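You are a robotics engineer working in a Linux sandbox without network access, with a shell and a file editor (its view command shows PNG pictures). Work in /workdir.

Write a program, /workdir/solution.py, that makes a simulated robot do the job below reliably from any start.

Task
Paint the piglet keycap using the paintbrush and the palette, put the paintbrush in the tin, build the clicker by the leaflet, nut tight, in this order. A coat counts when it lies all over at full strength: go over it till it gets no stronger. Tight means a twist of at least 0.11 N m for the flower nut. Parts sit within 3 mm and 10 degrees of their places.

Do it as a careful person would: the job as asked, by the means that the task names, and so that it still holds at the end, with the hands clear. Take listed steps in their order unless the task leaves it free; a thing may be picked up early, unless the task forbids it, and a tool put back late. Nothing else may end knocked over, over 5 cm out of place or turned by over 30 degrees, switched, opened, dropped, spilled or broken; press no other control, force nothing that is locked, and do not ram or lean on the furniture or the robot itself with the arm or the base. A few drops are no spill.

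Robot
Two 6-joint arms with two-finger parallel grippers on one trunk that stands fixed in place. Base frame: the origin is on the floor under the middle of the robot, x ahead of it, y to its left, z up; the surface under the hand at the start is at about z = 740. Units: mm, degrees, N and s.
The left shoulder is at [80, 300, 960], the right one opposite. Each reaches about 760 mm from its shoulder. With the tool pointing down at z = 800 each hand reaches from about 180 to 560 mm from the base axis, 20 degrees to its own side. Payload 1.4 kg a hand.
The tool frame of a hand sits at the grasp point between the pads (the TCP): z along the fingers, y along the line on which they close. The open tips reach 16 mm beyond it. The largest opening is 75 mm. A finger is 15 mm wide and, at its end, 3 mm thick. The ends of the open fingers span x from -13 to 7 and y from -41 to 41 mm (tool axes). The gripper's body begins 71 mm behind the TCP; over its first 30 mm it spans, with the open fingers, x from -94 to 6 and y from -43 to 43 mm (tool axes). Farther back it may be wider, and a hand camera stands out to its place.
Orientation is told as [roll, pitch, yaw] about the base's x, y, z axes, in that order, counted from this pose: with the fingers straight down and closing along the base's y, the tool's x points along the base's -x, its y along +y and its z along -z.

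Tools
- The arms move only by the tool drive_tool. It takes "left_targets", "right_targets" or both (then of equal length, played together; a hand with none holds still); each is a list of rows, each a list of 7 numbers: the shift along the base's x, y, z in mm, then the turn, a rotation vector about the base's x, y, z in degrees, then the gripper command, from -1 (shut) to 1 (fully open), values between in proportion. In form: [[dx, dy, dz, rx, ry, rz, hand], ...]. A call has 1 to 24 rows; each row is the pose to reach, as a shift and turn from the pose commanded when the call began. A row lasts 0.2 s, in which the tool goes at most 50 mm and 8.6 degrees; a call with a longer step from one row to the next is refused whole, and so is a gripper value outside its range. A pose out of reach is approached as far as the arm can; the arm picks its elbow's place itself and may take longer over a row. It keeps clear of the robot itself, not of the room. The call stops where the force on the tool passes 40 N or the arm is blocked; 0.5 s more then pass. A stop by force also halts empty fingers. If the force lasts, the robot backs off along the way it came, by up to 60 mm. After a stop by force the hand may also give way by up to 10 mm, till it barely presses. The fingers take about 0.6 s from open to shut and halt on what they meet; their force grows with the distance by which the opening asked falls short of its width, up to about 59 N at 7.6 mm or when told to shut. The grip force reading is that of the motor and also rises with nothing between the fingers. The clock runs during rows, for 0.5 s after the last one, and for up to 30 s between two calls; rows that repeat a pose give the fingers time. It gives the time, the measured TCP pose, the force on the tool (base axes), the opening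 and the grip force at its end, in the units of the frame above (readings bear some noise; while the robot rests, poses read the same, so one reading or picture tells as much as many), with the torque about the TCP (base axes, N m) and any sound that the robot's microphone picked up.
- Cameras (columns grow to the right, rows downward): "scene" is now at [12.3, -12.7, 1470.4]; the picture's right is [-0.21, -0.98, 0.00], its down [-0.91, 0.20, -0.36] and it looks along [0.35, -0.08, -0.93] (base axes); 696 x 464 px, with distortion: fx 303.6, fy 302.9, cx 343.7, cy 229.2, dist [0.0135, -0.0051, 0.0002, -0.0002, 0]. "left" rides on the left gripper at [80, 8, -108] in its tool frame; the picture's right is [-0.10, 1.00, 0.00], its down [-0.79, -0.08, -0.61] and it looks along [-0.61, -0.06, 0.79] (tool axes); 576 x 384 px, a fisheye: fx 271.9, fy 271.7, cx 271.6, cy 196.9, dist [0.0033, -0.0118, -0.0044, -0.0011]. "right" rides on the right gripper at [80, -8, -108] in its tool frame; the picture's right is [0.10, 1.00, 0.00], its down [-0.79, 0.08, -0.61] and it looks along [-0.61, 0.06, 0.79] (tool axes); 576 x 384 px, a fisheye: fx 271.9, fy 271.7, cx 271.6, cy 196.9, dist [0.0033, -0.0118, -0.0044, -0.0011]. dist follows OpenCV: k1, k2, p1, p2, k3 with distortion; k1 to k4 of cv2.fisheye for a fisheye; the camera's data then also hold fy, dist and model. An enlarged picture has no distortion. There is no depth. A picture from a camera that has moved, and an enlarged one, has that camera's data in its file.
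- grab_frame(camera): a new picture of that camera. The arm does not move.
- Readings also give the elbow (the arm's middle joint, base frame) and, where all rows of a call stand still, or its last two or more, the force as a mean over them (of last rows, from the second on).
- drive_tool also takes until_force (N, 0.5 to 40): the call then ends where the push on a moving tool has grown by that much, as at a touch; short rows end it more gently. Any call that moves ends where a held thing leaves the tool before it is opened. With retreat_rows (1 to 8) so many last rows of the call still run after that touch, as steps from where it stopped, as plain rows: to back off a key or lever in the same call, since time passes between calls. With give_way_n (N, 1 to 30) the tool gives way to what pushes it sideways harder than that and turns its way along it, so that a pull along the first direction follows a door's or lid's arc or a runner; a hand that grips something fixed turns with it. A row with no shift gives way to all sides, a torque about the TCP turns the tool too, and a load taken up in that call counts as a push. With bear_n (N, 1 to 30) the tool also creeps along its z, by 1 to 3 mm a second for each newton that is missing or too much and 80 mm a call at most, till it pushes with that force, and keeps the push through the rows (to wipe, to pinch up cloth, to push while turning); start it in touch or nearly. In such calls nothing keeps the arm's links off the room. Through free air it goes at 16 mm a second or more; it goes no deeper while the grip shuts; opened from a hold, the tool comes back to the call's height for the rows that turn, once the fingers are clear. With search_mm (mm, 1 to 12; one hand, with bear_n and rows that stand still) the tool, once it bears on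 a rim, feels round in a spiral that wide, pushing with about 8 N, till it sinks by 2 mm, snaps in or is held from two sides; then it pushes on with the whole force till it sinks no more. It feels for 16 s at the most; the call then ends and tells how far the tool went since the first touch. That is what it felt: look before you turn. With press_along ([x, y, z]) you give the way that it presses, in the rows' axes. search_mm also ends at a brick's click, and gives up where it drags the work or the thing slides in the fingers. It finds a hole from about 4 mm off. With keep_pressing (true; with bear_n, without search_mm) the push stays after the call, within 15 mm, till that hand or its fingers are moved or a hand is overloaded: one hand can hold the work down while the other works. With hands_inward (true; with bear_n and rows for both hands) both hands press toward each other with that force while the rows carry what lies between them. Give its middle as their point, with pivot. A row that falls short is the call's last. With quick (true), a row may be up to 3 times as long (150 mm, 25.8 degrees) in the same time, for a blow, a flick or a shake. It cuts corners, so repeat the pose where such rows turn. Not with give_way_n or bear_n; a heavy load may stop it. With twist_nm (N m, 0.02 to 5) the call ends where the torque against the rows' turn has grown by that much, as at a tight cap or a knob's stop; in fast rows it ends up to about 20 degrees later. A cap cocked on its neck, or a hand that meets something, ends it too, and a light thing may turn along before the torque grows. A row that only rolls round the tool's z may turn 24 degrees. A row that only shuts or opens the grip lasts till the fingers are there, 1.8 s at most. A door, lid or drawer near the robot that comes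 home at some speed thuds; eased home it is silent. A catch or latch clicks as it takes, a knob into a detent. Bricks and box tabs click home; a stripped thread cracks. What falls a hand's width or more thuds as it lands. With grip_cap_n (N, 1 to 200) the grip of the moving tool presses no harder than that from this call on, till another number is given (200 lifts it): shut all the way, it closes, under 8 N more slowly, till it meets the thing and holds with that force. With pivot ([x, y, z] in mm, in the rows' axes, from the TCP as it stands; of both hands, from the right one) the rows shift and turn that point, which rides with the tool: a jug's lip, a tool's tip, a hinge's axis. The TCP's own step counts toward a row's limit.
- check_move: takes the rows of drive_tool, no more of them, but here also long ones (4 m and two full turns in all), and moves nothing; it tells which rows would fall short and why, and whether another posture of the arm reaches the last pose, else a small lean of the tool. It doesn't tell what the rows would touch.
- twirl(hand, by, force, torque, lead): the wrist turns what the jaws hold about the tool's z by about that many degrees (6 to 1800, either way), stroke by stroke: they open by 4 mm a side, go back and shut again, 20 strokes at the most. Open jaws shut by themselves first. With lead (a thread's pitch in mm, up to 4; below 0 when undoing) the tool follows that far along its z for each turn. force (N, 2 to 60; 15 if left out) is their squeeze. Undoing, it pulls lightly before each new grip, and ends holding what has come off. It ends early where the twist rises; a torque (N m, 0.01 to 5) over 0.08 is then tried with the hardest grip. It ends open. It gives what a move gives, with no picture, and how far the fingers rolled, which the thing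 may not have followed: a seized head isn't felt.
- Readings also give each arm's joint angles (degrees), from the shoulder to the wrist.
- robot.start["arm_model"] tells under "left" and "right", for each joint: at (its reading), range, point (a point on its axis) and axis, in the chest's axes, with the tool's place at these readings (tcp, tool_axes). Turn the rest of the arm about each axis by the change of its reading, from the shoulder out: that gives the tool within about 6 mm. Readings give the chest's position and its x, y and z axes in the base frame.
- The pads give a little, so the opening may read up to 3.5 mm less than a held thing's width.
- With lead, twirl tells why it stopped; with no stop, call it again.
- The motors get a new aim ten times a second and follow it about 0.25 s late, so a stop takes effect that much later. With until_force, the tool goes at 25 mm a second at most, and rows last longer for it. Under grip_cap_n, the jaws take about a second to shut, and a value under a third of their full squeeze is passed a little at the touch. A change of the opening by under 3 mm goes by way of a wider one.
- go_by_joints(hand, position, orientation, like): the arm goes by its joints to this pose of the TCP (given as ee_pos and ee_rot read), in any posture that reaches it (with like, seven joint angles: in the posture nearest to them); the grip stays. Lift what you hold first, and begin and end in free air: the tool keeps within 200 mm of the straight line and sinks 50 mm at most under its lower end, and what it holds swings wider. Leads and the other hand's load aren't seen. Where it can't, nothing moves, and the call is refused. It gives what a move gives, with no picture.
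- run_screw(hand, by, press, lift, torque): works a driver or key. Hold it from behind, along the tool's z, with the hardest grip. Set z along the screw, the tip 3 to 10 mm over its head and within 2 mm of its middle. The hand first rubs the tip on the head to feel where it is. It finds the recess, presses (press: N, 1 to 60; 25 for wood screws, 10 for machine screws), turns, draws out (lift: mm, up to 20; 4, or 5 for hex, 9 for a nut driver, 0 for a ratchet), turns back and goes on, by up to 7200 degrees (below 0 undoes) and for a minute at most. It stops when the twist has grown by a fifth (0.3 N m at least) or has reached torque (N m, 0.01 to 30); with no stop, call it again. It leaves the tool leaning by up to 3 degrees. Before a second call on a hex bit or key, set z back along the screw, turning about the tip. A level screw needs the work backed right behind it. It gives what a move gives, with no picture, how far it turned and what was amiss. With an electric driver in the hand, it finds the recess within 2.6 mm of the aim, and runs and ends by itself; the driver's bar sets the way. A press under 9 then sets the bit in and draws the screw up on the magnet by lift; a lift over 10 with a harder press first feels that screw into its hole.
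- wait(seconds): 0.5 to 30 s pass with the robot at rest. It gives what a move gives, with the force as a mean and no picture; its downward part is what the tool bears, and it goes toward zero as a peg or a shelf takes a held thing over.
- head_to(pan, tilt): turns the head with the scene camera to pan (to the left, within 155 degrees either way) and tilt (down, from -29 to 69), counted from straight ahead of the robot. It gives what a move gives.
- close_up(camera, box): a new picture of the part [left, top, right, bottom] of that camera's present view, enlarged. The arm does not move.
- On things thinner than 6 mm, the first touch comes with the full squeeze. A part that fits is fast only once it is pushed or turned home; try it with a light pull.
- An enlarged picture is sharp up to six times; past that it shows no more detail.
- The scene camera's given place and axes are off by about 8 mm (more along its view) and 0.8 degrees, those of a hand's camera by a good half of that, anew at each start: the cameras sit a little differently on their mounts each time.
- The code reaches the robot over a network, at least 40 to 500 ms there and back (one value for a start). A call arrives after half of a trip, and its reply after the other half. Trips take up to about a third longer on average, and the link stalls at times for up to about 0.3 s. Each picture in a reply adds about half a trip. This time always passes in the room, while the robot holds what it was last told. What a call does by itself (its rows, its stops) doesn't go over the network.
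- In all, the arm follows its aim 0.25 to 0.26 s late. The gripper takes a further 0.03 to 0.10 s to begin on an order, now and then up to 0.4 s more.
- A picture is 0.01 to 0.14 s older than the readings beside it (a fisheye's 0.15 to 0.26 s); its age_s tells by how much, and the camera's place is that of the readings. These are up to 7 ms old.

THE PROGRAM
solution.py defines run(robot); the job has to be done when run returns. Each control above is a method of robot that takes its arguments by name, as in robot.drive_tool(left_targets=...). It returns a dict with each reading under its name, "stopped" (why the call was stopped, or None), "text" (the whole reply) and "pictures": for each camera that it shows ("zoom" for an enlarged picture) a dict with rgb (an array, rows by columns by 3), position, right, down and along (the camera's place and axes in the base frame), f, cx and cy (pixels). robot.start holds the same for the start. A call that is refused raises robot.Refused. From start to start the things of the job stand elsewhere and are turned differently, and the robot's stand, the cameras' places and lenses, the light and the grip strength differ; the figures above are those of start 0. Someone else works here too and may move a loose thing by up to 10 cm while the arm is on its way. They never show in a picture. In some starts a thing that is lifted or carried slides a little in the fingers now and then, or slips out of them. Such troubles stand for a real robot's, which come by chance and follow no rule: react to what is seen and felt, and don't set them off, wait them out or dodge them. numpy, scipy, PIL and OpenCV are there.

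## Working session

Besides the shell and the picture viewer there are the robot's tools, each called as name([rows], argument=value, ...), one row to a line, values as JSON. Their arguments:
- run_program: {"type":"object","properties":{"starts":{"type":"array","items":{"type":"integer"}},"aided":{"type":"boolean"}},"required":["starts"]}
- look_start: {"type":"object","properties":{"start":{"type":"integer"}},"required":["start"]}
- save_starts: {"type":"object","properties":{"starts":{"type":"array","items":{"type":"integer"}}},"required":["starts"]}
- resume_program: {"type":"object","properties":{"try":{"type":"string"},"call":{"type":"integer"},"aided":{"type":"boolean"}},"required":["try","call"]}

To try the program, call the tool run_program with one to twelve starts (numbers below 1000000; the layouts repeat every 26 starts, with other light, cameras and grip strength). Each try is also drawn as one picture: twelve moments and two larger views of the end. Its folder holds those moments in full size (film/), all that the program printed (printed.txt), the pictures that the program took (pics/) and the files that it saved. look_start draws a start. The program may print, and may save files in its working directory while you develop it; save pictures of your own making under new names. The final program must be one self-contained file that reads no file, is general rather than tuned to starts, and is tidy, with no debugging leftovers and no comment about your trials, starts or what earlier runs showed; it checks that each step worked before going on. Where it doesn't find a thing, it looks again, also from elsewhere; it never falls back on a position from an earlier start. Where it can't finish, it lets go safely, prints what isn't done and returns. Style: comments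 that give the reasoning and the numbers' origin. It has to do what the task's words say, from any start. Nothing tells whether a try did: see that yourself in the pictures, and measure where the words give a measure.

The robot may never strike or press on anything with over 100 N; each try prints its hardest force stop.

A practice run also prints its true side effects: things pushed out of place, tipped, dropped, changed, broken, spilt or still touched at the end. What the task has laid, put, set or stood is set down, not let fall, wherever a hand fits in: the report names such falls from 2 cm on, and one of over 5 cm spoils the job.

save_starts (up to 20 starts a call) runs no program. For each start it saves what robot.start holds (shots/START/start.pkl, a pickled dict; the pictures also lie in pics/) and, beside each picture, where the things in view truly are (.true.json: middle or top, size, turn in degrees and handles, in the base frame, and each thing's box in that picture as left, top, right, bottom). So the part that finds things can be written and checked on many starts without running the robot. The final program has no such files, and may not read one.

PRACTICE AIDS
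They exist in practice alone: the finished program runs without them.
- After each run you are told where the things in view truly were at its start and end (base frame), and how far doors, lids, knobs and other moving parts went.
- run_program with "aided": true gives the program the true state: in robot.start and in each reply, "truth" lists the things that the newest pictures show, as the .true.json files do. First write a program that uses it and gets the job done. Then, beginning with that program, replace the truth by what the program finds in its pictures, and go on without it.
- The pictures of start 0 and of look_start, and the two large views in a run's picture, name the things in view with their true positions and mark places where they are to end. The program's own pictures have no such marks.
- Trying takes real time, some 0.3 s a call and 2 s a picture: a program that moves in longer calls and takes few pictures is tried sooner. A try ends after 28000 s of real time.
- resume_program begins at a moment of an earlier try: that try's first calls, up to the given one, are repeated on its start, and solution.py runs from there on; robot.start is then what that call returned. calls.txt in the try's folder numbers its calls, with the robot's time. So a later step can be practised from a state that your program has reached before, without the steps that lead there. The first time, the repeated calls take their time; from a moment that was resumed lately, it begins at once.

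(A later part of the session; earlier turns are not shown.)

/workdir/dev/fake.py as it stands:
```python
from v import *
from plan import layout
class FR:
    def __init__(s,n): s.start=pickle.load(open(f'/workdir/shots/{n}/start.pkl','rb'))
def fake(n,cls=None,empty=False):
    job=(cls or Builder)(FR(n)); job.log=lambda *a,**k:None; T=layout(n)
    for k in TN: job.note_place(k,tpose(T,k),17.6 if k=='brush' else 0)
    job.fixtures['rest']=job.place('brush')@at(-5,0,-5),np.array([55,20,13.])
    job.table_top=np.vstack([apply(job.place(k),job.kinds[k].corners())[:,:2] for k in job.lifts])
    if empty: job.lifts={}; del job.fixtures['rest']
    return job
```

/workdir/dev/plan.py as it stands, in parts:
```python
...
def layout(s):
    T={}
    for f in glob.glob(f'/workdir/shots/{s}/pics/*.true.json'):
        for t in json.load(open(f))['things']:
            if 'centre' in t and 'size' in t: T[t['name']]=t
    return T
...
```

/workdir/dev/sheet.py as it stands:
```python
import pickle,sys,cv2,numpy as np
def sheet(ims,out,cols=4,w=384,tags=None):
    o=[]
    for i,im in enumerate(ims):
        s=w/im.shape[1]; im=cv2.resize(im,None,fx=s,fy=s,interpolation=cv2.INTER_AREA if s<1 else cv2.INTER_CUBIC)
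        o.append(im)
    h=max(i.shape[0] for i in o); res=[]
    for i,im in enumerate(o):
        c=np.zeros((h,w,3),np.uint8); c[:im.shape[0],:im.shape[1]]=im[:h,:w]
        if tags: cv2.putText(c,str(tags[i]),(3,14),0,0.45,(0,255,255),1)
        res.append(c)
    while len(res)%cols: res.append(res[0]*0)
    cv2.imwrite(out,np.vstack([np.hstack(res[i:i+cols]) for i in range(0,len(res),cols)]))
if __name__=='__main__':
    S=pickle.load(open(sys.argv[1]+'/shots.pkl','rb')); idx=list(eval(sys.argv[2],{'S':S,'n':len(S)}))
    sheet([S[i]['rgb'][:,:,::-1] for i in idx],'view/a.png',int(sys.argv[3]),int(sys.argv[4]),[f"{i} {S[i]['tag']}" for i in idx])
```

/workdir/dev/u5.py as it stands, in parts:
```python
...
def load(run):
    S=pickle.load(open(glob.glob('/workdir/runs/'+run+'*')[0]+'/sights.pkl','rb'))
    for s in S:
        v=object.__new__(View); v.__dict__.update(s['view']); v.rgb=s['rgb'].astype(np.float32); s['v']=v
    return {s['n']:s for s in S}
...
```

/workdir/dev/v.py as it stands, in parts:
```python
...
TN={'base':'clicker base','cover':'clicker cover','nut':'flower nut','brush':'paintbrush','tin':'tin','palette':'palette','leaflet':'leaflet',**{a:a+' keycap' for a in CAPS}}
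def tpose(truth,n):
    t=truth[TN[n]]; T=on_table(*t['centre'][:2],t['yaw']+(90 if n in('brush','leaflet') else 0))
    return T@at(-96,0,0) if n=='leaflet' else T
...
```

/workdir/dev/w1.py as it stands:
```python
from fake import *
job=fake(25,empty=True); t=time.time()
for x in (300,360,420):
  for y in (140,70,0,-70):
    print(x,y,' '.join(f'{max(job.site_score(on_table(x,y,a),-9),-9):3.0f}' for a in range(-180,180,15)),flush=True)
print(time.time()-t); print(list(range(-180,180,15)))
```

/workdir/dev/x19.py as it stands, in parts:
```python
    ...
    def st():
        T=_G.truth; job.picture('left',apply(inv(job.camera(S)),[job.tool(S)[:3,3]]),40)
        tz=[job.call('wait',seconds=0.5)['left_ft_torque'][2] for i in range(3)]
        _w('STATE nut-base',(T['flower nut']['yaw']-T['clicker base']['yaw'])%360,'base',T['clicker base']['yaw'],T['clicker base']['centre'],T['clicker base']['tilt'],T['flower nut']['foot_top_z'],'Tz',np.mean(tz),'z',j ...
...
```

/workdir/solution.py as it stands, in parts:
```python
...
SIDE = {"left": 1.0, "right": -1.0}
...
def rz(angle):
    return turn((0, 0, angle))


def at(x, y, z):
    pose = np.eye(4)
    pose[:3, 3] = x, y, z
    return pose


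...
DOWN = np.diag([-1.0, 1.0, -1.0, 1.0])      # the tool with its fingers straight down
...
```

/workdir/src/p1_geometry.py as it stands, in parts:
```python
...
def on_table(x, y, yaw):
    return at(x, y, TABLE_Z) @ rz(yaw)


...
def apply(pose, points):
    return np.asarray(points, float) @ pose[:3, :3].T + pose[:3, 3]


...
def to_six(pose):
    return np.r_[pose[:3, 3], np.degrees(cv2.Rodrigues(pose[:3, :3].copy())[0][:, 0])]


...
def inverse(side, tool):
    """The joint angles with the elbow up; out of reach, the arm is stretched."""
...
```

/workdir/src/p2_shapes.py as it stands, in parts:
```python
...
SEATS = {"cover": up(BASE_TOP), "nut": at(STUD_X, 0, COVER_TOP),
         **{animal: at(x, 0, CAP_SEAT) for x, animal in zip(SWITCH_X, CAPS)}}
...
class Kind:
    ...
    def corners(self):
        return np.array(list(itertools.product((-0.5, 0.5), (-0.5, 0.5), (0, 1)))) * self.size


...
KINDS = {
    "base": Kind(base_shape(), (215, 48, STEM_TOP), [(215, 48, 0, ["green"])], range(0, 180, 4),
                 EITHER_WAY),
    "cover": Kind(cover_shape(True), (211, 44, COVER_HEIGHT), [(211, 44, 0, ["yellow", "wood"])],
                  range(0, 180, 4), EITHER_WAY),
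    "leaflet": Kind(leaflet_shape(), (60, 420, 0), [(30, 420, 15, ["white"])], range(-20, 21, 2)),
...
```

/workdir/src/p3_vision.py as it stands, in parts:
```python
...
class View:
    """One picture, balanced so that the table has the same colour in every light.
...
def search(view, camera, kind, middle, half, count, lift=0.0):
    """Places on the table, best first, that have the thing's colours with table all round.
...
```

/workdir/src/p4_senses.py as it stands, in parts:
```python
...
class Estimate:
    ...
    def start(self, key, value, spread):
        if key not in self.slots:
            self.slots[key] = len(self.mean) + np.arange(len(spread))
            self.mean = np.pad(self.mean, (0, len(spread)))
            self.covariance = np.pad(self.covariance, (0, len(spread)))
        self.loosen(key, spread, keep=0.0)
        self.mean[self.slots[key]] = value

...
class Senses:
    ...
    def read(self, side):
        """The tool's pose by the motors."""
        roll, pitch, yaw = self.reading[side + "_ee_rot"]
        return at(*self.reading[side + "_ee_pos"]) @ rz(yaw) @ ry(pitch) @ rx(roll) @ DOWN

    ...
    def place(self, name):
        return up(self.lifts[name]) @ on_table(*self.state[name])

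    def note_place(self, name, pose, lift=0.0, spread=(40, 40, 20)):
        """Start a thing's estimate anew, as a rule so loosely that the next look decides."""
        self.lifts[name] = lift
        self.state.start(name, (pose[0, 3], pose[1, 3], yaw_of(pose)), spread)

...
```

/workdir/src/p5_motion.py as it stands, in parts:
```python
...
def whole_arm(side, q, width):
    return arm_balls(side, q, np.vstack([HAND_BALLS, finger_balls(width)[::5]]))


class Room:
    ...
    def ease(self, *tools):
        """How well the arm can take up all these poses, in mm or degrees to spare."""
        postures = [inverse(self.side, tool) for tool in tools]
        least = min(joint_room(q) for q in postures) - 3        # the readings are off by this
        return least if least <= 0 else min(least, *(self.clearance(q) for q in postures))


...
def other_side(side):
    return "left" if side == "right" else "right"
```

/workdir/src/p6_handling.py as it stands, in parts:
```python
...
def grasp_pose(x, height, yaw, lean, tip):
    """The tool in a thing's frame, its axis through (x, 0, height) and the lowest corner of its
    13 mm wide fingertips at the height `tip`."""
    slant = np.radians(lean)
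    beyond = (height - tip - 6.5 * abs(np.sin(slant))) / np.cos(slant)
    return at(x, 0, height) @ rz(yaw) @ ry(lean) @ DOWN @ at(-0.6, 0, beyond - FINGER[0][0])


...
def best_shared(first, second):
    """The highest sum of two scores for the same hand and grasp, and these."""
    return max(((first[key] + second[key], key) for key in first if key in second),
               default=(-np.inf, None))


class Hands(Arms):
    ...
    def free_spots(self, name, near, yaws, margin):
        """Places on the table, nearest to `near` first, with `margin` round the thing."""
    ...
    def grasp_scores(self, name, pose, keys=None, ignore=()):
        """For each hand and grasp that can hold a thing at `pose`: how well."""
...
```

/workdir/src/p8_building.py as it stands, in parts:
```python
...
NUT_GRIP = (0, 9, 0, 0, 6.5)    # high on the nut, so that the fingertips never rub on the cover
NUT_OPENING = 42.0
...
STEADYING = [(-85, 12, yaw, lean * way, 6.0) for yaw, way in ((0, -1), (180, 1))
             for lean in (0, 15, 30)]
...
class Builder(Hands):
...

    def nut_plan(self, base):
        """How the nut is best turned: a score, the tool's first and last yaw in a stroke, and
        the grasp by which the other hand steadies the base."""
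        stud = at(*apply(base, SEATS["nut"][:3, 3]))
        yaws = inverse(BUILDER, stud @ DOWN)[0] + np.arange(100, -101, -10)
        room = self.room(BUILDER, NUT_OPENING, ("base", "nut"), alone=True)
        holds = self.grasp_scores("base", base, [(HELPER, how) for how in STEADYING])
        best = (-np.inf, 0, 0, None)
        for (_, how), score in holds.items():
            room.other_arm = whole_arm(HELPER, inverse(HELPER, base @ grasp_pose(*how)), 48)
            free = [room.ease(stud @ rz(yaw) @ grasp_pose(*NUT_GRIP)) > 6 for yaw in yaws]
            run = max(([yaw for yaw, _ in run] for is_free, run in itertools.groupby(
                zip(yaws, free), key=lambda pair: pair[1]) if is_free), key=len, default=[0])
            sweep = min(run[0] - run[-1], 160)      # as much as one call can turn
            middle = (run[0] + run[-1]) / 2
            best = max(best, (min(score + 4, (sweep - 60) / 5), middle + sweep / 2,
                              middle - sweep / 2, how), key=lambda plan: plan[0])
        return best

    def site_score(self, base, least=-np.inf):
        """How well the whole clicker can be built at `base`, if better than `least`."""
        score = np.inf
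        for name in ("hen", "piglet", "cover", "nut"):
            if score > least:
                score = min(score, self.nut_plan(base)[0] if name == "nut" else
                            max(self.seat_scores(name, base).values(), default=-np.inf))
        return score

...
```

```bash
cd /workdir; cat > dev/w0.py <<'E'
from v import *
from plan import layout
import json
out={}
for s in range(26):
    T=layout(s); st=pickle.load(open(f'/workdir/shots/{s}/start.pkl','rb')); V=View(st['pictures']['scene'])
    p=list(search(V,V.given,KINDS['leaflet'],np.array([550.,0]),(300,620),1))
    far=max(apply(tpose(T,k),KINDS[k].corners())[:,0].max() for k in TN if k!='leaflet')
    tr=tpose(T,'leaflet')[:2,3] if 'leaflet' in T else None
    print(s,tr,[to_six(x)[[0,1,5]] for x in p],round(far))
    out[s]=[*map(float,tr)] if tr is not None else [*map(float,p[0][:2,3])] if p else None
json.dump(out,open('/workdir/dev/leaflets.json','w'))
E
python3 dev/w0.py
```

```text
0 [486. -49.] [array([493., -65.,   0.])] 619
1 None [array([ 529., -104.,    2.])] 588
2 None [array([ 574., -173.,    0.])] 624
3 None [array([586., -83.,   0.])] 611
4 None [array([448., -14.,  -4.])] 584
5 None [array([ 508., -101.,    2.])] 581
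6 None [array([ 643., -137.,    0.])] 783
7 [ 527.01 -136.32] [array([ 529., -134.,   -2.])] 685
8 None [array([532.,  58.,   0.])] 626
9 None [array([595.,  28.,   0.])] 653
10 [ 485. -103.] [array([ 502., -107.,    0.])] 609
11 None [array([532., -29.,   0.])] 583
12 None [array([ 526., -110.,    2.])] 553
13 None [array([ 568., -134.,    0.])] 652Traceback (most recent call last):
  File "/workdir/dev/w0.py", line 8, in <module>
    far=max(apply(tpose(T,k),KINDS[k].corners())[:,0].max() for k in TN if k!='leaflet')
  File "/workdir/dev/w0.py", line 8, in <genexpr>
    far=max(apply(tpose(T,k),KINDS[k].corners())[:,0].max() for k in TN if k!='leaflet')
                  ~~~~~^^^^^
  File "/workdir/dev/v.py", line 8, in tpose
    t=truth[TN[n]]; T=on_table(*t['centre'][:2],t['yaw']+(90 if n in('brush','leaflet') else 0))
      ~~~~~^^^^^^^
KeyError: 'flower nut'
```

```bash
cd /workdir; sed -i "s/for k in TN if k!='leaflet')/for k in TN if k!='leaflet' and TN[k] in T)/; s/,round(far))/,round(far),[k for k in TN if TN[k] not in T])/" dev/w0.py; python3 dev/w0.py | tail -13
python3 - <<'E'
p='/workdir/dev/fake.py'; s=open(p).read()
s=s.replace("    for k in TN: job.note_place(k,tpose(T,k),17.6 if k=='brush' else 0)\n","""    for k in TN:
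        if TN[k] in T: job.note_place(k,tpose(T,k),17.6 if k=='brush' else 0)
    job.note_place('leaflet',on_table(*json.load(open('/workdir/dev/leaflets.json'))[str(n)],0))
""").replace("from plan","import json\nfrom plan")
open(p,'w').write(s)
E
python3 dev/w1.py
```

```text
13 None [array([ 568., -134.,    0.])] 652 ['leaflet']
14 [513.13 141.02] [array([517., 148.,  -2.])] 592 ['nut']
15 None [array([649.,  10.,   0.])] 659 ['leaflet']
16 None [array([562.,  61.,   0.])] 563 ['leaflet']
17 None [array([529., -29.,   0.])] 652 ['leaflet']
18 [530.13 -75.02] [array([535., -74.,   4.])] 539 []
19 [534.01 -99.68] [array([ 547., -101.,    2.])] 632 []
20 None [array([481., -11.,   0.])] 640 ['leaflet']
21 None [array([631.,  94.,   4.])] 707 ['leaflet']
22 None [array([577., -71.,   0.])] 558 ['leaflet']
23 None [array([580., -74.,   2.])] 550 ['leaflet']
24 None [array([652., -86.,   0.])] 783 ['leaflet']
25 None [array([544., -14.,   0.])] 513 ['leaflet']
300 140  -9  -9  -9  -9  -9  -9  -9  -9  -9  -9  -9  -9  -9  -9  -9  -9  14  14  14  14   6  -2  -9  -9
300 70  -9  -9  -9  -9  -9  -9  -9  -9  -9  -9  -9  -9  -9  -9  -9  -9  14  14  14  13   6   0  -4  -9
300 0  -9  -9  -9  -9  -9  -9  -9  -9  -9  -9  -9  -9  -9  -9  -9  -9  13  12  11  11   6   0  -4  -8
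300 -70  -9  -9  -9  -9  -9  -9  -9  -9  -9  -9  -9  -9  -9  -9  -9  -9   8   8   8   8   6  -2  -6  -8
360 140  -9  -9  -9  -9  -9  -9  -9  -9  -9  -9  -9  -8  -4  -8   4  14  14  14  14  14  13  -9  -9  -9
360 70  -9  -9  -9  -9  -9  -9  -9  -9  -9  -9   0  -6  -6  -8   4  14  14  14  12  12  11  11  -4  -9
360 0  -9  -9  -9  -9  -9  -9  -9  -9  -9  -9  -9  -8  -8  -9   4  14  11   9   9   9   9   6   2  -8
360 -70  -9  -9  -9  -9  -9  -9  -9  -9  -9  -9  -9  -9  -9  -9  -9   6   5   5   5   5   5   5   2  -6
420 140  -9  -9  -9  -9  -9  -9  -9  -9  -9  -9  -9   2   6  12  13  14  14  14  12  11  -9  -9  -9  -9
420 70  -9  -9  -9  -9  -9  -9  -9  -9  -9  -9  -9  -8  -6  -2  11  13  14  10   9   9   9  -9  -9  -9
420 0  -9  -9  -9  -9  -9  -9  -9  -9  -9  -9  -9  -9  -9  -9  -8   0   9   6   6   6   6  -2  -9  -9
420 -70  -9  -9  -9  -9  -9  -9  -9  -9  -9  -9  -9  -9  -9  -9  -9  -9  -6  -5  -3  -3  -2  -2  -6  -9
14.922188997268677
[-180, -165, -150, -135, -120, -105, -90, -75, -60, -45, -30, -15, 0, 15, 30, 45, 60, 75, 90, 105, 120, 135, 150, 165]
```

```bash
cd /workdir; python3 - <<'E'
p='src/p8_building.py'; s=open(p).read()
old=s[s.index("    def nut_plan"):s.index("    def site_score")]
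new='''    def nut_plan(self, base):
        """How the nut is best turned: a score, the hand, the tool's yaws at the start and end of
        a stroke, and the grasp by which the other hand steadies the base."""
        stud, best = at(*apply(base, SEATS["nut"][:3, 3])), (-np.inf, None, 0, 0, None)
        holds = self.grasp_scores("base", base, itertools.product(SIDE, STEADYING))
        for (helper, how), score in sorted(holds.items(), key=lambda item: -item[1]):
            if score + 4 < best[0]:
                break
            side = other_side(helper)
            room = self.room(side, NUT_OPENING, ("base", "nut"), alone=True)
            room.other_arm = whole_arm(helper, inverse(helper, base @ grasp_pose(*how)), 48)
            yaws = inverse(side, stud @ DOWN)[0] + np.arange(100, -101, -10)
            free = [room.ease(stud @ rz(yaw) @ grasp_pose(*NUT_GRIP)) > 6 for yaw in yaws]
            run = max(([yaw for yaw, _ in run] for is_free, run in itertools.groupby(
                zip(yaws, free), key=lambda pair: pair[1]) if is_free), key=len, default=[0])
            sweep = min(run[0] - run[-1], 160)      # as much as one call can turn
            middle = (run[0] + run[-1]) / 2
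            plan = (min(score + 4, (sweep - 60) / 5), side, middle + sweep / 2, middle - sweep / 2,
                    how)
            best = max(best, plan, key=lambda plan: plan[0])
        return best

'''
s=s.replace(old,new)
open(p,'w').write(s)
E
cat > dev/w2.py <<'E'
from fake import *
for n in range(int(sys.argv[1]),26,2):
    job=fake(n); t=time.time(); B=job.place('base'); s0=job.site_score(B)
    here=job.grasp_scores('base',B); best=(-20,None,None); cnt=0; first=None
    for spot in job.free_spots('base',(360,70),[a for a in range(-180,180,15)],15):
        cnt+=1
        if cnt>900 or best[0]>=9: break
        sc=job.site_score(spot,best[0])
        if sc>best[0]: best=(sc,to_six(spot)[[0,1,5]],round(max(-99,best_shared(here,job.grasp_scores('base',spot,here))[0])))
    print(n,to_six(B)[[0,1,5]],'stay',round(max(s0,-99)),'pick',round(max(here.values(),default=-99)),'best',round(best[0]),best[1:],cnt,round(time.time()-t),flush=True)
E
(python3 dev/w2.py 0 > /tmp/a.txt & python3 dev/w2.py 1 > /tmp/b.txt; wait); sort -n /tmp/a.txt /tmp/b.txt
```

```text
0 [275. -48.  -4.] stay -99 pick 15 best 10 (array([ 340.,  100., -120.]), 23) 4 1
1 [ 305. -182. -162.] stay -99 pick 15 best 9 (array([260., -80.,  75.]), -99) 3 2
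2 [403. -66. -12.] stay 2 pick 13 best 9 (array([ 360.,   80., -120.]), 16) 2 0
3 [ 518. -135.  -90.] stay -99 pick 9 best 9 (array([360., -40., -90.]), 22) 8 1
4 [387. 115.  91.] stay 0 pick 11 best 10 (array([ 360.,   40., -105.]), 19) 6 1
5 [469. -83.  89.] stay -99 pick -99 best 9 (array([360.,  80., -90.]), -99) 2 0
6 [ 491. -196.   -1.] stay -99 pick 12 best -12 (array([480.,  20., -15.]), 14) 250 6
7 [400. -63.  75.] stay 3 pick 13 best 9 (array([400.,  80., 120.]), 19) 3 0
8 [432. -40.  98.] stay 3 pick 11 best 14 (array([360.,  80., -75.]), 5) 2 0
9 [468.  15. -90.] stay 5 pick -1 best 14 (array([ 380.,   40., -120.]), 9) 3 1
10 [211. -26. -91.] stay -99 pick -99 best 13 (array([280.,   0., -75.]), -99) 2 1
11 [404. -76.  22.] stay -6 pick 13 best 12 (array([360.,  80.,  90.]), 21) 3 0
12 [ 375.  -65. -163.] stay -99 pick 14 best 14 (array([380.,  80., -90.]), 19) 2 0
13 [504. -63. -65.] stay -99 pick 6 best 12 (array([380.,  60., -90.]), 14) 2 0
14 [313.  25.  25.] stay -99 pick 15 best 14 (array([340.,  60.,  45.]), 30) 24 2
15 [459. -35.  18.] stay -12 pick 10 best 12 (array([360.,  40., -75.]), 15) 2 0
16 [297.  21. 111.] stay 12 pick 15 best 14 (array([340.,  60., -75.]), 2) 2 0
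17 [450. -11. 108.] stay 3 pick 9 best 13 (array([ 400.,   60., -120.]), 19) 2 0
18 [256. -11.  87.] stay -2 pick 15 best 14 (array([380.,  40.,  45.]), 23) 3 1
19 [443. -14. -87.] stay 6 pick 9 best 14 (array([ 400.,   40., -120.]), 19) 8 1
20 [345. -36.   3.] stay -12 pick 15 best 11 (array([340., -20., -45.]), 30) 6 1
21 [425.  -6. -10.] stay -12 pick 10 best 14 (array([360.,  80., -90.]), 21) 2 0
22 [372. -50.  19.] stay -2 pick 14 best 9 (array([440.,  60., -90.]), 14) 2 1
23 [ 433. -163. -161.] stay -99 pick 14 best -2 (array([ 380., -140.,   15.]), -99) 122 4
24 [ 418. -126.    0.] stay -99 pick 13 best 13 (array([ 380.,   40., -105.]), 8) 2 0
25 [ 306.   28. -169.] stay -6 pick 15 best 12 (array([380.,  20.,  30.]), 27) 51 4
```

```bash
cd /workdir && ls src dev && wc -l src/*.py && cat src/p1*.py src/p2*.py
```

```text
dev:
build.py
caps.pkl
d.py
e1.py
e2.py
e3.py
e4.py
e5.py
e6.py
fake.py
fit0.py
leaflets.json
lib.py
plan.py
raw.py
sheet.py
shim.py
t1.py
t2.py
t3.py
t4.py
t5.py
t6.py
t7.py
tab.py
u1.py
u2.py
u3.py
u4.py
u5.py
u6.py
u7.py
u8.py
u9.py
v.py
w0.py
w1.py
w2.py
x1.py
x10.py
x10b.py
x11.py
x11b.py
x12.py
x12b.py
x13.py
x13b.py
x14.py
x14b.py
x15.py
x15b.py
x16.py
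x16b.py
x17.py
x17b.py
x18.py
x18b.py
x19.py
x19b.py
x2.py
x20.py
x20b.py
x3.py
x3b.py
x4.py
x4b.py
x5.py
x5b.py
x6.py
x6b.py
x7.py
x7b.py
x8.py
x8b.py
x9.py
x9b.py
xlib.py

src:
p1_geometry.py
p2_shapes.py
p3_vision.py
p4_senses.py
p5_motion.py
p6_handling.py
p8_building.py
  146 src/p1_geometry.py
  290 src/p2_shapes.py
  233 src/p3_vision.py
  260 src/p4_senses.py
  225 src/p5_motion.py
  272 src/p6_handling.py
  114 src/p8_building.py
 1540 total
"""Paint the piglet keycap, lay the brush in the tin and build the clicker.

HEADER
"""
import itertools

import cv2
import numpy as np
from scipy.ndimage import gaussian_filter1d
from scipy.spatial import Delaunay

TABLE_Z = 740.0
SIDE = {"left": 1.0, "right": -1.0}


class Trouble(Exception):
    """Something went wrong in a step, which may be tried again; the text says what."""


# ---------------------------------------------------------------------------------------------
# Poses (4 x 4 matrices; mm and degrees)
# ---------------------------------------------------------------------------------------------

def turn(vector):
    """The 4 x 4 turn about a rotation vector."""
    pose = np.eye(4)
    pose[:3, :3] = cv2.Rodrigues(np.radians(np.asarray(vector, float)))[0]
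    return pose


def rx(angle):
    return turn((angle, 0, 0))


def ry(angle):
    return turn((0, angle, 0))


def rz(angle):
    return turn((0, 0, angle))


def at(x, y, z):
    pose = np.eye(4)
    pose[:3, 3] = x, y, z
    return pose


def up(height):
    return at(0, 0, height)


def on_table(x, y, yaw):
    return at(x, y, TABLE_Z) @ rz(yaw)


def inv(pose):
    return np.linalg.inv(pose)


def apply(pose, points):
    return np.asarray(points, float) @ pose[:3, :3].T + pose[:3, 3]


def to_pose(six):
    """A shift and a rotation vector as a pose."""
    return at(*six[:3]) @ turn(six[3:])


def to_six(pose):
    return np.r_[pose[:3, 3], np.degrees(cv2.Rodrigues(pose[:3, :3].copy())[0][:, 0])]


def gap(start, end):
    """Where `end` lies in the frame of `start`."""
    return to_six(inv(start) @ end)


def shift_between(start, end):
    """The shift and turn in the base's axes, as drive_tool takes them."""
    return np.r_[end[:3, 3] - start[:3, 3], to_six(end @ inv(start))[3:]]


def yaw_of(pose):
    return np.degrees(np.arctan2(pose[1, 0], pose[0, 0]))


def tilt_of(pose):
    return np.degrees(np.arccos(np.clip(pose[2, 2], -1, 1)))


def norm(vectors):
    return np.linalg.norm(vectors, axis=-1)


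def unit(vectors):
    return vectors / (norm(vectors)[..., None] + 1e-12)


# ---------------------------------------------------------------------------------------------
# Arm kinematics. The lengths are those of robot.start["arm_model"]. The joints are counted as
# swing, shoulder, elbow, wrist pitch, wrist tilt and roll, alike for both arms.
# ---------------------------------------------------------------------------------------------

DOWN = np.diag([-1.0, 1.0, -1.0, 1.0])      # the tool with its fingers straight down
SHOULDER_OUT, UPPER_ARM, FOREARM, ELBOW_BEND, WRIST_DROP = 20.0, 264.0, 252.24, 13.76, 74.3
WRIST_TO_TCP = at(44.0, 0.0, 166.0)


def arm_root(side):
    return at(60.0, 300.0 * SIDE[side], 960.0)


def arm_frames(side, q):
    """The frames of the elbow, the wrist's pitch joint and the tool."""
    elbow = arm_root(side) @ rz(q[0]) @ at(SHOULDER_OUT, 0, 0) @ ry(q[1]) @ up(UPPER_ARM)
    wrist = elbow @ ry(q[2] - ELBOW_BEND) @ up(FOREARM) @ ry(q[3] + ELBOW_BEND - 180)
    return elbow, wrist, wrist @ up(-WRIST_DROP) @ rx(q[4]) @ rz(q[5]) @ DOWN @ WRIST_TO_TCP


def forward(side, q):
    return arm_frames(side, q)[2]


def inverse(side, tool):
    """The joint angles with the elbow up; out of reach, the arm is stretched."""
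    wrist = inv(arm_root(side)) @ tool @ inv(WRIST_TO_TCP) @ DOWN
    swing = np.degrees(np.arctan2(wrist[1, 3], wrist[0, 3]))
    m = rz(-swing) @ wrist
    pitch = np.arctan2(m[0, 2], m[2, 2])
    out = m[0, 3] - SHOULDER_OUT + WRIST_DROP * np.sin(pitch)
    high = m[2, 3] + WRIST_DROP * np.cos(pitch)
    cosine = (out ** 2 + high ** 2 - UPPER_ARM ** 2 - FOREARM ** 2) / (2 * UPPER_ARM * FOREARM)
    cosine = min(1.0, max(-1.0, cosine))
    bend = np.arccos(cosine)
    shoulder = np.degrees(np.arctan2(out, high)
                          - np.arctan2(FOREARM * np.sin(bend), UPPER_ARM + FOREARM * cosine))
    elbow = np.degrees(bend) + ELBOW_BEND
    return np.array([swing, shoulder, elbow, np.degrees(pitch) + 180 - shoulder - elbow,
                     np.degrees(np.arcsin(-m[1, 2])), np.degrees(np.arctan2(m[1, 0], m[1, 1]))])


def joint_room(q):
    """Degrees left to the nearest joint limit; an elbow under 30 is too nearly straight."""
    return min(q[2] - 30, 175 - q[2], 88 - abs(q[3]), 88 - abs(q[4]), 118 - abs(q[5]))


# ---------------------------------------------------------------------------------------------
# The things as the cameras see them. Each has its frame at the middle of its underside, x along
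# its length. All sizes are measured on the parts in enlarged pictures.
# ---------------------------------------------------------------------------------------------

SECTION_POINTS = 12


class Shape:
    """A thing's outline as short edge pieces.

    A piece has a direction and a cross-section; the point of the section that stands out
    farthest as seen from the camera lies on the outline. `contrast` is the mix of red, green and
    blue that is higher inside the outline than outside. Solids hide the pieces of lower layers.
    """

    def __init__(self):
        self.sections = np.zeros((0, SECTION_POINTS, 3))
        self.directions = np.zeros((0, 3))
        self.contrasts = np.zeros((0, 3))
        self.layers = np.zeros(0)
        self.solids = []

    def add_pieces(self, sections, directions, contrast, layer):
        if contrast is None:
            return
        count = len(sections)
        pick = np.linspace(0, sections.shape[1] - 1, SECTION_POINTS).round().astype(int)
        self.sections = np.concatenate([self.sections, sections[:, pick]])
        self.directions = np.vstack([self.directions, np.broadcast_to(directions, (count, 3))])
        self.contrasts = np.vstack([self.contrasts, np.tile(contrast, (count, 1))])
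        self.layers = np.r_[self.layers, np.full(count, layer)]

    def add_slab(self, outline, low, high, contrast, layer=0, top=0.0, foot=0.0, walls=False):
        """An outline drawn up from low to high, with its top and foot edges rounded."""
        along = unit(np.roll(outline, -1, 0) - np.roll(outline, 1, 0))
        inward = np.cross((0, 0, 1), along)
        arc = np.linspace(0, np.pi / 2, SECTION_POINTS // 2)
        inset = np.r_[foot * (1 - np.cos(arc)), top * (1 - np.cos(arc))]
        height = np.r_[low + foot * (1 - np.sin(arc)), high - top * (1 - np.sin(arc))]
        sections = outline[:, None] + inward[:, None] * inset[:, None]
        sections[..., 2] = height
        self.add_pieces(sections, along, contrast, layer)
        self.solids.append((sections[:, [0, 5, 6, 9, 11]].reshape(-1, 3), layer))
        if walls:
            # Tall, narrow parts show mostly their upright edges.
            heading = np.radians(np.arange(15, 360, 30))
            outermost = outline[(outline[:, :2] @ [np.cos(heading), np.sin(heading)]).argmax(0)]
            rings = np.array([outermost + (0, 0, z) for z in np.arange(low + 1, high - top, 1.5)])
            for way in (1, -1):
                self.add_pieces(rings, (0, 0, way), contrast, layer)
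        return self

    def add_rim(self, outline, height, contrast, layer=0):
        """A flat outline that hides nothing: a hole's mouth or a patch of colour."""
        along = unit(np.roll(outline, -1, 0) - np.roll(outline, 1, 0))
        self.add_pieces(outline[:, None] + (0, 0, height), along, contrast, layer)
        return self

    def add_dome(self, middle, a, b, angle, height, contrast):
        around = np.linspace(0, 2 * np.pi, int(8 + 3 * (a + b)), endpoint=False)[:, None]
        rise = np.linspace(0, 1.3, SECTION_POINTS)
        sections = np.stack(np.broadcast_arrays(a * np.cos(around) * np.cos(rise),
                                                b * np.sin(around) * np.cos(rise),
                                                height * np.sin(rise)), -1)
        along = unit(np.c_[-a * np.sin(around), b * np.cos(around), 0 * around])
        self.add_pieces(apply(at(*middle) @ rz(angle), sections), apply(rz(angle), along),
                        contrast, 0)

    def add_line(self, start, end, contrast, spacing=1.5):
        """A straight edge, with the thing on its left as the camera sees it."""
        start, end = np.array(start, float), np.array(end, float)
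        points = np.linspace(start, end, max(4, int(norm(end - start) / spacing)))[1:-1]
        self.add_pieces(points[:, None], unit(end - start), contrast, 0)

    def add_rod(self, xs, radii, contrast):
        """A round rod along x."""
        x = np.arange(xs[0] + 1, xs[-1] - 0.9, 2.0)
        radius = np.interp(x, xs, radii)[:, None]
        arc = np.radians(np.linspace(-55, 55, SECTION_POINTS))
        for way in (1, -1):
            sections = np.stack(np.broadcast_arrays(x[:, None], -way * radius * np.cos(arc),
                                                    radius * np.sin(arc)), -1)
            self.add_pieces(sections, (way, 0, 0), contrast, 0)

    def add_shape(self, other, pose, layer=0, edges=True):
        if edges:
            self.sections = np.concatenate([self.sections, apply(pose, other.sections)])
            self.directions = np.vstack([self.directions, other.directions @ pose[:3, :3].T])
            self.contrasts = np.vstack([self.contrasts, other.contrasts])
            self.layers = np.r_[self.layers, other.layers + layer]
        self.solids += [(apply(pose, points), own + layer) for points, own in other.solids]
        return self

    def points(self):
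        return self.sections.reshape(-1, 3)


def rounded(length, width, radius, spacing, x=0.0):
    """Evenly spaced points round a rectangle with rounded corners, anticlockwise."""
    angle = np.radians(np.concatenate([np.linspace(a, a + 90, 16) for a in (0, 90, 180, 270)]))
    corner = np.repeat([(1, 1), (-1, 1), (-1, -1), (1, -1)], 16, 0)
    path = (corner * (length / 2 - radius, width / 2 - radius)
            + radius * np.c_[np.cos(angle), np.sin(angle)])
    path = np.vstack([path, path[0]])
    run = np.r_[0, np.cumsum(norm(np.diff(path, axis=0)))]
    where = np.linspace(0, run[-1], 4 * int(run[-1] / spacing / 4 + 1), endpoint=False)
    return np.c_[x + np.interp(where, run, path[:, 0]), np.interp(where, run, path[:, 1]),
                 0 * where]


# Contrasts against the blue table; each is about nil for the table's own colour, so that a
# shadow's edge does not count.
PALE, GREEN, YELLOW, RED = (1, 0, -0.6), (0, 1, -0.85), (0.5, 0.5, -0.7), (1, -0.5, -0.2)
DARK, RED_ON_PALE, HANDLE = (-0.33, -0.33, -0.33), (0, -0.5, -0.5), (1, -0.7, -0.3)

SWITCH_X = (-78.0, -40.0, -2.0, 36.0)
STUD_X = 85.0
BASE_TOP, HOUSING_TOP, STEM_TOP, STUD_TOP = 18.0, 28.0, 40.0, 37.8
COVER_HEIGHT, CAP_HEIGHT, NUT_HEIGHT = 8.0, 13.5, 14.0
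BRUSH_RADIUS, BRUSH_TIP = 4.4, 97.0         # the tip from the middle
POOL_X = -30.0                              # the pink pool in the palette

# The leaflet's order from the far end to the nut, every face with its top to the base's +y.
CAPS = ("hen", "cow", "panda", "piglet")
COVER_TOP, CAP_SEAT = BASE_TOP + COVER_HEIGHT, 32.0
SEATS = {"cover": up(BASE_TOP), "nut": at(STUD_X, 0, COVER_TOP),
         **{animal: at(x, 0, CAP_SEAT) for x, animal in zip(SWITCH_X, CAPS)}}

# The raised marks of each face: x (mirrored where not nil), y, half axes, angle, height and how
# much they darken the green channel.
FACES = {
    "hen": [(4.0, 8.4, 2.5, 3.7, -23, 1.55, 1), (0, 9.2, 2.24, 4.1, 0, 1.8, 1),
            (1.2, -8.0, 1.24, 2.2, 0, 0.75, 1), (5.5, -1.0, 1.44, 1.66, 0, 0.8, 1),
            (0, -3.4, 2.94, 2.34, 0, 1.4, 0.35)],
    "cow": [(10.1, 6.9, 4.4, 3.05, 42, 1.7, 1), (4.6, 0.5, 1.15, 1.32, 0, 0.8, 1)],
    "panda": [(8.5, 1.0, 4.3, 3.2, -35, 1.25, 1), (0, -2.5, 1.93, 1.35, 0, 0.8, 1),
              (3.0, 8.0, 1.14, 1.14, 0, 0.8, 1), (0, 8.5, 1.15, 1.53, 0, 0.8, 1)],
    "piglet": [(6.0, 1.0, 1.12, 1.3, 0, 0.75, 1), (0, -4.0, 4.3, 3.15, 0, 1.2, 0.45),
               (0, 9.0, 2.9, 1.6, 0, 1.0, 0.45)],
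}


def face_marks(animal):
    for x, y, a, b, angle, height, ink in FACES[animal]:
        for mirror in (1, -1) if x else (1,):
            yield mirror * x, y, a, b, mirror * angle, height, ink


def cap_shape(animal=None):
    shape = Shape().add_slab(rounded(29, 29, 4.5, 1.0), 0, CAP_HEIGHT, PALE, top=2.8)
    for x, y, a, b, angle, height, _ in face_marks(animal) if animal else ():
        shape.add_dome((x, y, CAP_HEIGHT), a, b, angle, height, RED_ON_PALE)
    return shape


def base_shape(parts=()):
    """The base with the parts that have been built on to it."""
    shape = Shape().add_slab(rounded(215, 48, 10, 3), 2, BASE_TOP, GREEN, top=2, foot=1.5)
    covered = "cover" in parts
    for x, animal in zip(SWITCH_X, CAPS):
        if animal not in parts:
            shape.add_slab(rounded(15.6, 15.6, 1, 2, x), COVER_TOP if covered else BASE_TOP,
                           HOUSING_TOP, (0, -1, 0), 2, top=1, walls=not covered)
            shape.add_slab(rounded(6.5, 6.5, 0.5, 1.2, x), HOUSING_TOP, STEM_TOP, (1, -1, 0), 3,
                           top=0.5, walls=True)
    if "nut" not in parts:
        shape.add_slab(rounded(6, 6, 3, 1.2, STUD_X), COVER_TOP + 0.5, STUD_TOP,
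                       (0, -0.6, 0.4) if covered else (1, -1, 0.3), 2, top=1.5, walls=True)
    # The parts have some play, so their own edges would blur the base's place: they only hide.
    for name in parts:
        part = cap_shape() if name in CAPS else nut_shape() if name == "nut" else cover_shape()
        shape.add_shape(part, SEATS[name], 1 if name == "cover" else 4, edges=name == "cover")
    return shape


def cover_shape(holes=False):
    shape = Shape().add_slab(rounded(211, 44, 9, 3), 0, COVER_HEIGHT, YELLOW, top=0.8)
    if holes:
        for x in SWITCH_X:
            shape.add_rim(rounded(17.3, 17.3, 0.1, 2, x), COVER_HEIGHT, (-0.6, -0.6, 0.4))
        shape.add_rim(rounded(7.6, 7.6, 3.8, 1.2, STUD_X), COVER_HEIGHT, (-0.6, -0.6, 0.4))
    return shape


def nut_shape():
    """Five lobes, one of them along +x, on a narrow collar that is hidden from above."""
    around = np.linspace(0, 2 * np.pi, 80, endpoint=False)
    reach = 12.88 + 0.92 * np.cos(5 * around)
    outline = np.c_[reach * np.cos(around), reach * np.sin(around), 0 * around]
    shape = Shape().add_slab(outline, 3.6, NUT_HEIGHT, RED, top=0.4, foot=0.4)
    return shape.add_rim(rounded(6.86, 6.86, 3.43, 1), NUT_HEIGHT, (-1, -0.3, -0.3))


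def brush_shape():
    """The red handle and the ferrule, the tip toward +x."""
    shape = Shape()
    shape.add_rod((-100, -75, -50, -25, 0, 25, 53), (2.5, 3.2, 3.7, 4.0, 4.3, 4.4, 4.3), HANDLE)
    shape.add_rod((53, 83), (4.3, 3.0), PALE)
    shape.add_line((53, -3, 3), (53, 3, 3), HANDLE, 0.6)
    shape.add_line((-100, 2, 0), (-100, -2, 0), HANDLE, 0.6)
    return Shape().add_shape(shape, up(BRUSH_RADIUS))


def palette_shape():
    """The flat top with the mouths of its wells; the walls are too dim to tell from the table."""
    shape = Shape().add_rim(rounded(126, 72, 6, 3), 10, (0.5, 0.3, 0))
    shape.add_rim(rounded(52, 60, 0.1, 3, POOL_X), 10, (0, -0.7, -0.3))
    for x, y in itertools.product((18, 46), (-16.5, 16.5)):
        shape.add_rim(rounded(22, 27, 0.1, 4, x) + (0, y, 0), 10, DARK)
    return shape


def leaflet_shape():
    """The sheet, from the middle of its foot; it leans away along +x."""
    shape, top = Shape(), (LEAFLET_LEAN * 265, 0, 265)
    shape.add_line((0, 210, 0), (0, -210, 0), PALE, 6)
    shape.add_line((0, -210, 0), np.multiply(top, 0.3) + (0, -210, 0), PALE, 6)
    shape.add_line(np.multiply(top, 0.3) + (0, 210, 0), (0, 210, 0), PALE, 6)
    return shape


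LEAFLET_LEAN = 0.5      # mm back for each mm up


class Kind:
    """What is known of a thing beforehand.

    size is its box. It is searched for by its patches (length, width, middle along x, colours),
    turned by each of yaws; they look the same if the thing lies in one of the ways `others`.
    The thing itself looks the same after a turn by `period`. Its underside lies at one of the
    heights `lifts` over the table.
    """

    def __init__(self, shape, size, patches, yaws, others=(rz(0),), period=360, lifts=(0.0,)):
        self.shape, self.size, self.patches, self.yaws = shape, np.array(size, float), patches, yaws
        self.others, self.period, self.lifts = others, period, lifts

    def corners(self):
        return np.array(list(itertools.product((-0.5, 0.5), (-0.5, 0.5), (0, 1)))) * self.size


EITHER_WAY = (rz(0), rz(180))
REDS = ["pink", "rose", "red"]
KINDS = {
    "base": Kind(base_shape(), (215, 48, STEM_TOP), [(215, 48, 0, ["green"])], range(0, 180, 4),
                 EITHER_WAY),
    "cover": Kind(cover_shape(True), (211, 44, COVER_HEIGHT), [(211, 44, 0, ["yellow", "wood"])],
                  range(0, 180, 4), EITHER_WAY),
    "leaflet": Kind(leaflet_shape(), (60, 420, 0), [(30, 420, 15, ["white"])], range(-20, 21, 2)),
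    "tin": Kind(Shape().add_rim(rounded(250, 70, 8.4, 4), 18, PALE), (250, 70, 18),
                [(250, 70, 0, ["white"])], range(0, 180, 4), period=180),
    "palette": Kind(palette_shape(), (126, 72, 10),
                    [(126, 72, 0, ["white", "pink"]), (40, 46, POOL_X, REDS)], range(0, 360, 8)),
    # The brush lies on its rest, in the tin or on the table.
    "brush": Kind(brush_shape(), (200, 9, 9), [(153, 6, -23.5, REDS)], range(0, 180, 3),
                  [at(x, 0, 0) @ way for x in (-8, 0, 8) for way in (rz(0), rz(180) @ at(47, 0, 0))],
                  lifts=(17.6, 0.0)),
    "nut": Kind(nut_shape(), (27.6, 27.6, NUT_HEIGHT), [(23, 23, 0, REDS)], (0,),
                [rz(angle) for angle in (0, 18, 36, 54)], period=72),
    **{animal: Kind(cap_shape(animal), (29, 29, CAP_HEIGHT + 1.5),
                    [(29, 29, 0, ["white", "pink", "rose"])], range(0, 90, 15)) for animal in CAPS},
}
BLANK_CAP = cap_shape()

# Cross-sections of a finger from its tip back: z, the rear edge's x and the thickness. The edge
# on the camera's side runs straight.
FINGER = [(15.6, -5.0, 3.0), (-11.0, -27.0, 7.7), (-40.4, -72.0, 20.0), (-66.0, -90.0, 26.0)]
FINGER_FRONT = 6.3


def finger_solids(width):
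    """Both fingers as convex pieces in the tool's frame."""
    return [np.array([(x, way * (width / 2 + y), z) for z, rear, thick in sections
                      for x in (FINGER_FRONT, rear) for y in (0, thick)])
            for way in (1, -1) for sections in zip(FINGER, FINGER[1:])]


def fingers_shape(width):
    """The edges that outline the open fingers in the hand's own camera."""
    shape = Shape()
    for way in (1, -1):
        inner = [(rear, way * width / 2, z) for z, rear, _ in FINGER[1::-1]]
        outer = [(FINGER_FRONT, way * (width / 2 + thick), z) for z, _, thick in FINGER[:3]]
        path = (inner + [(FINGER_FRONT, way * width / 2, FINGER[0][0])] + outer)[::-way]
        for start, end in zip(path, path[1:]):
            shape.add_line(start, end, DARK, norm(np.subtract(start, end)) / 12)
    return shape
```

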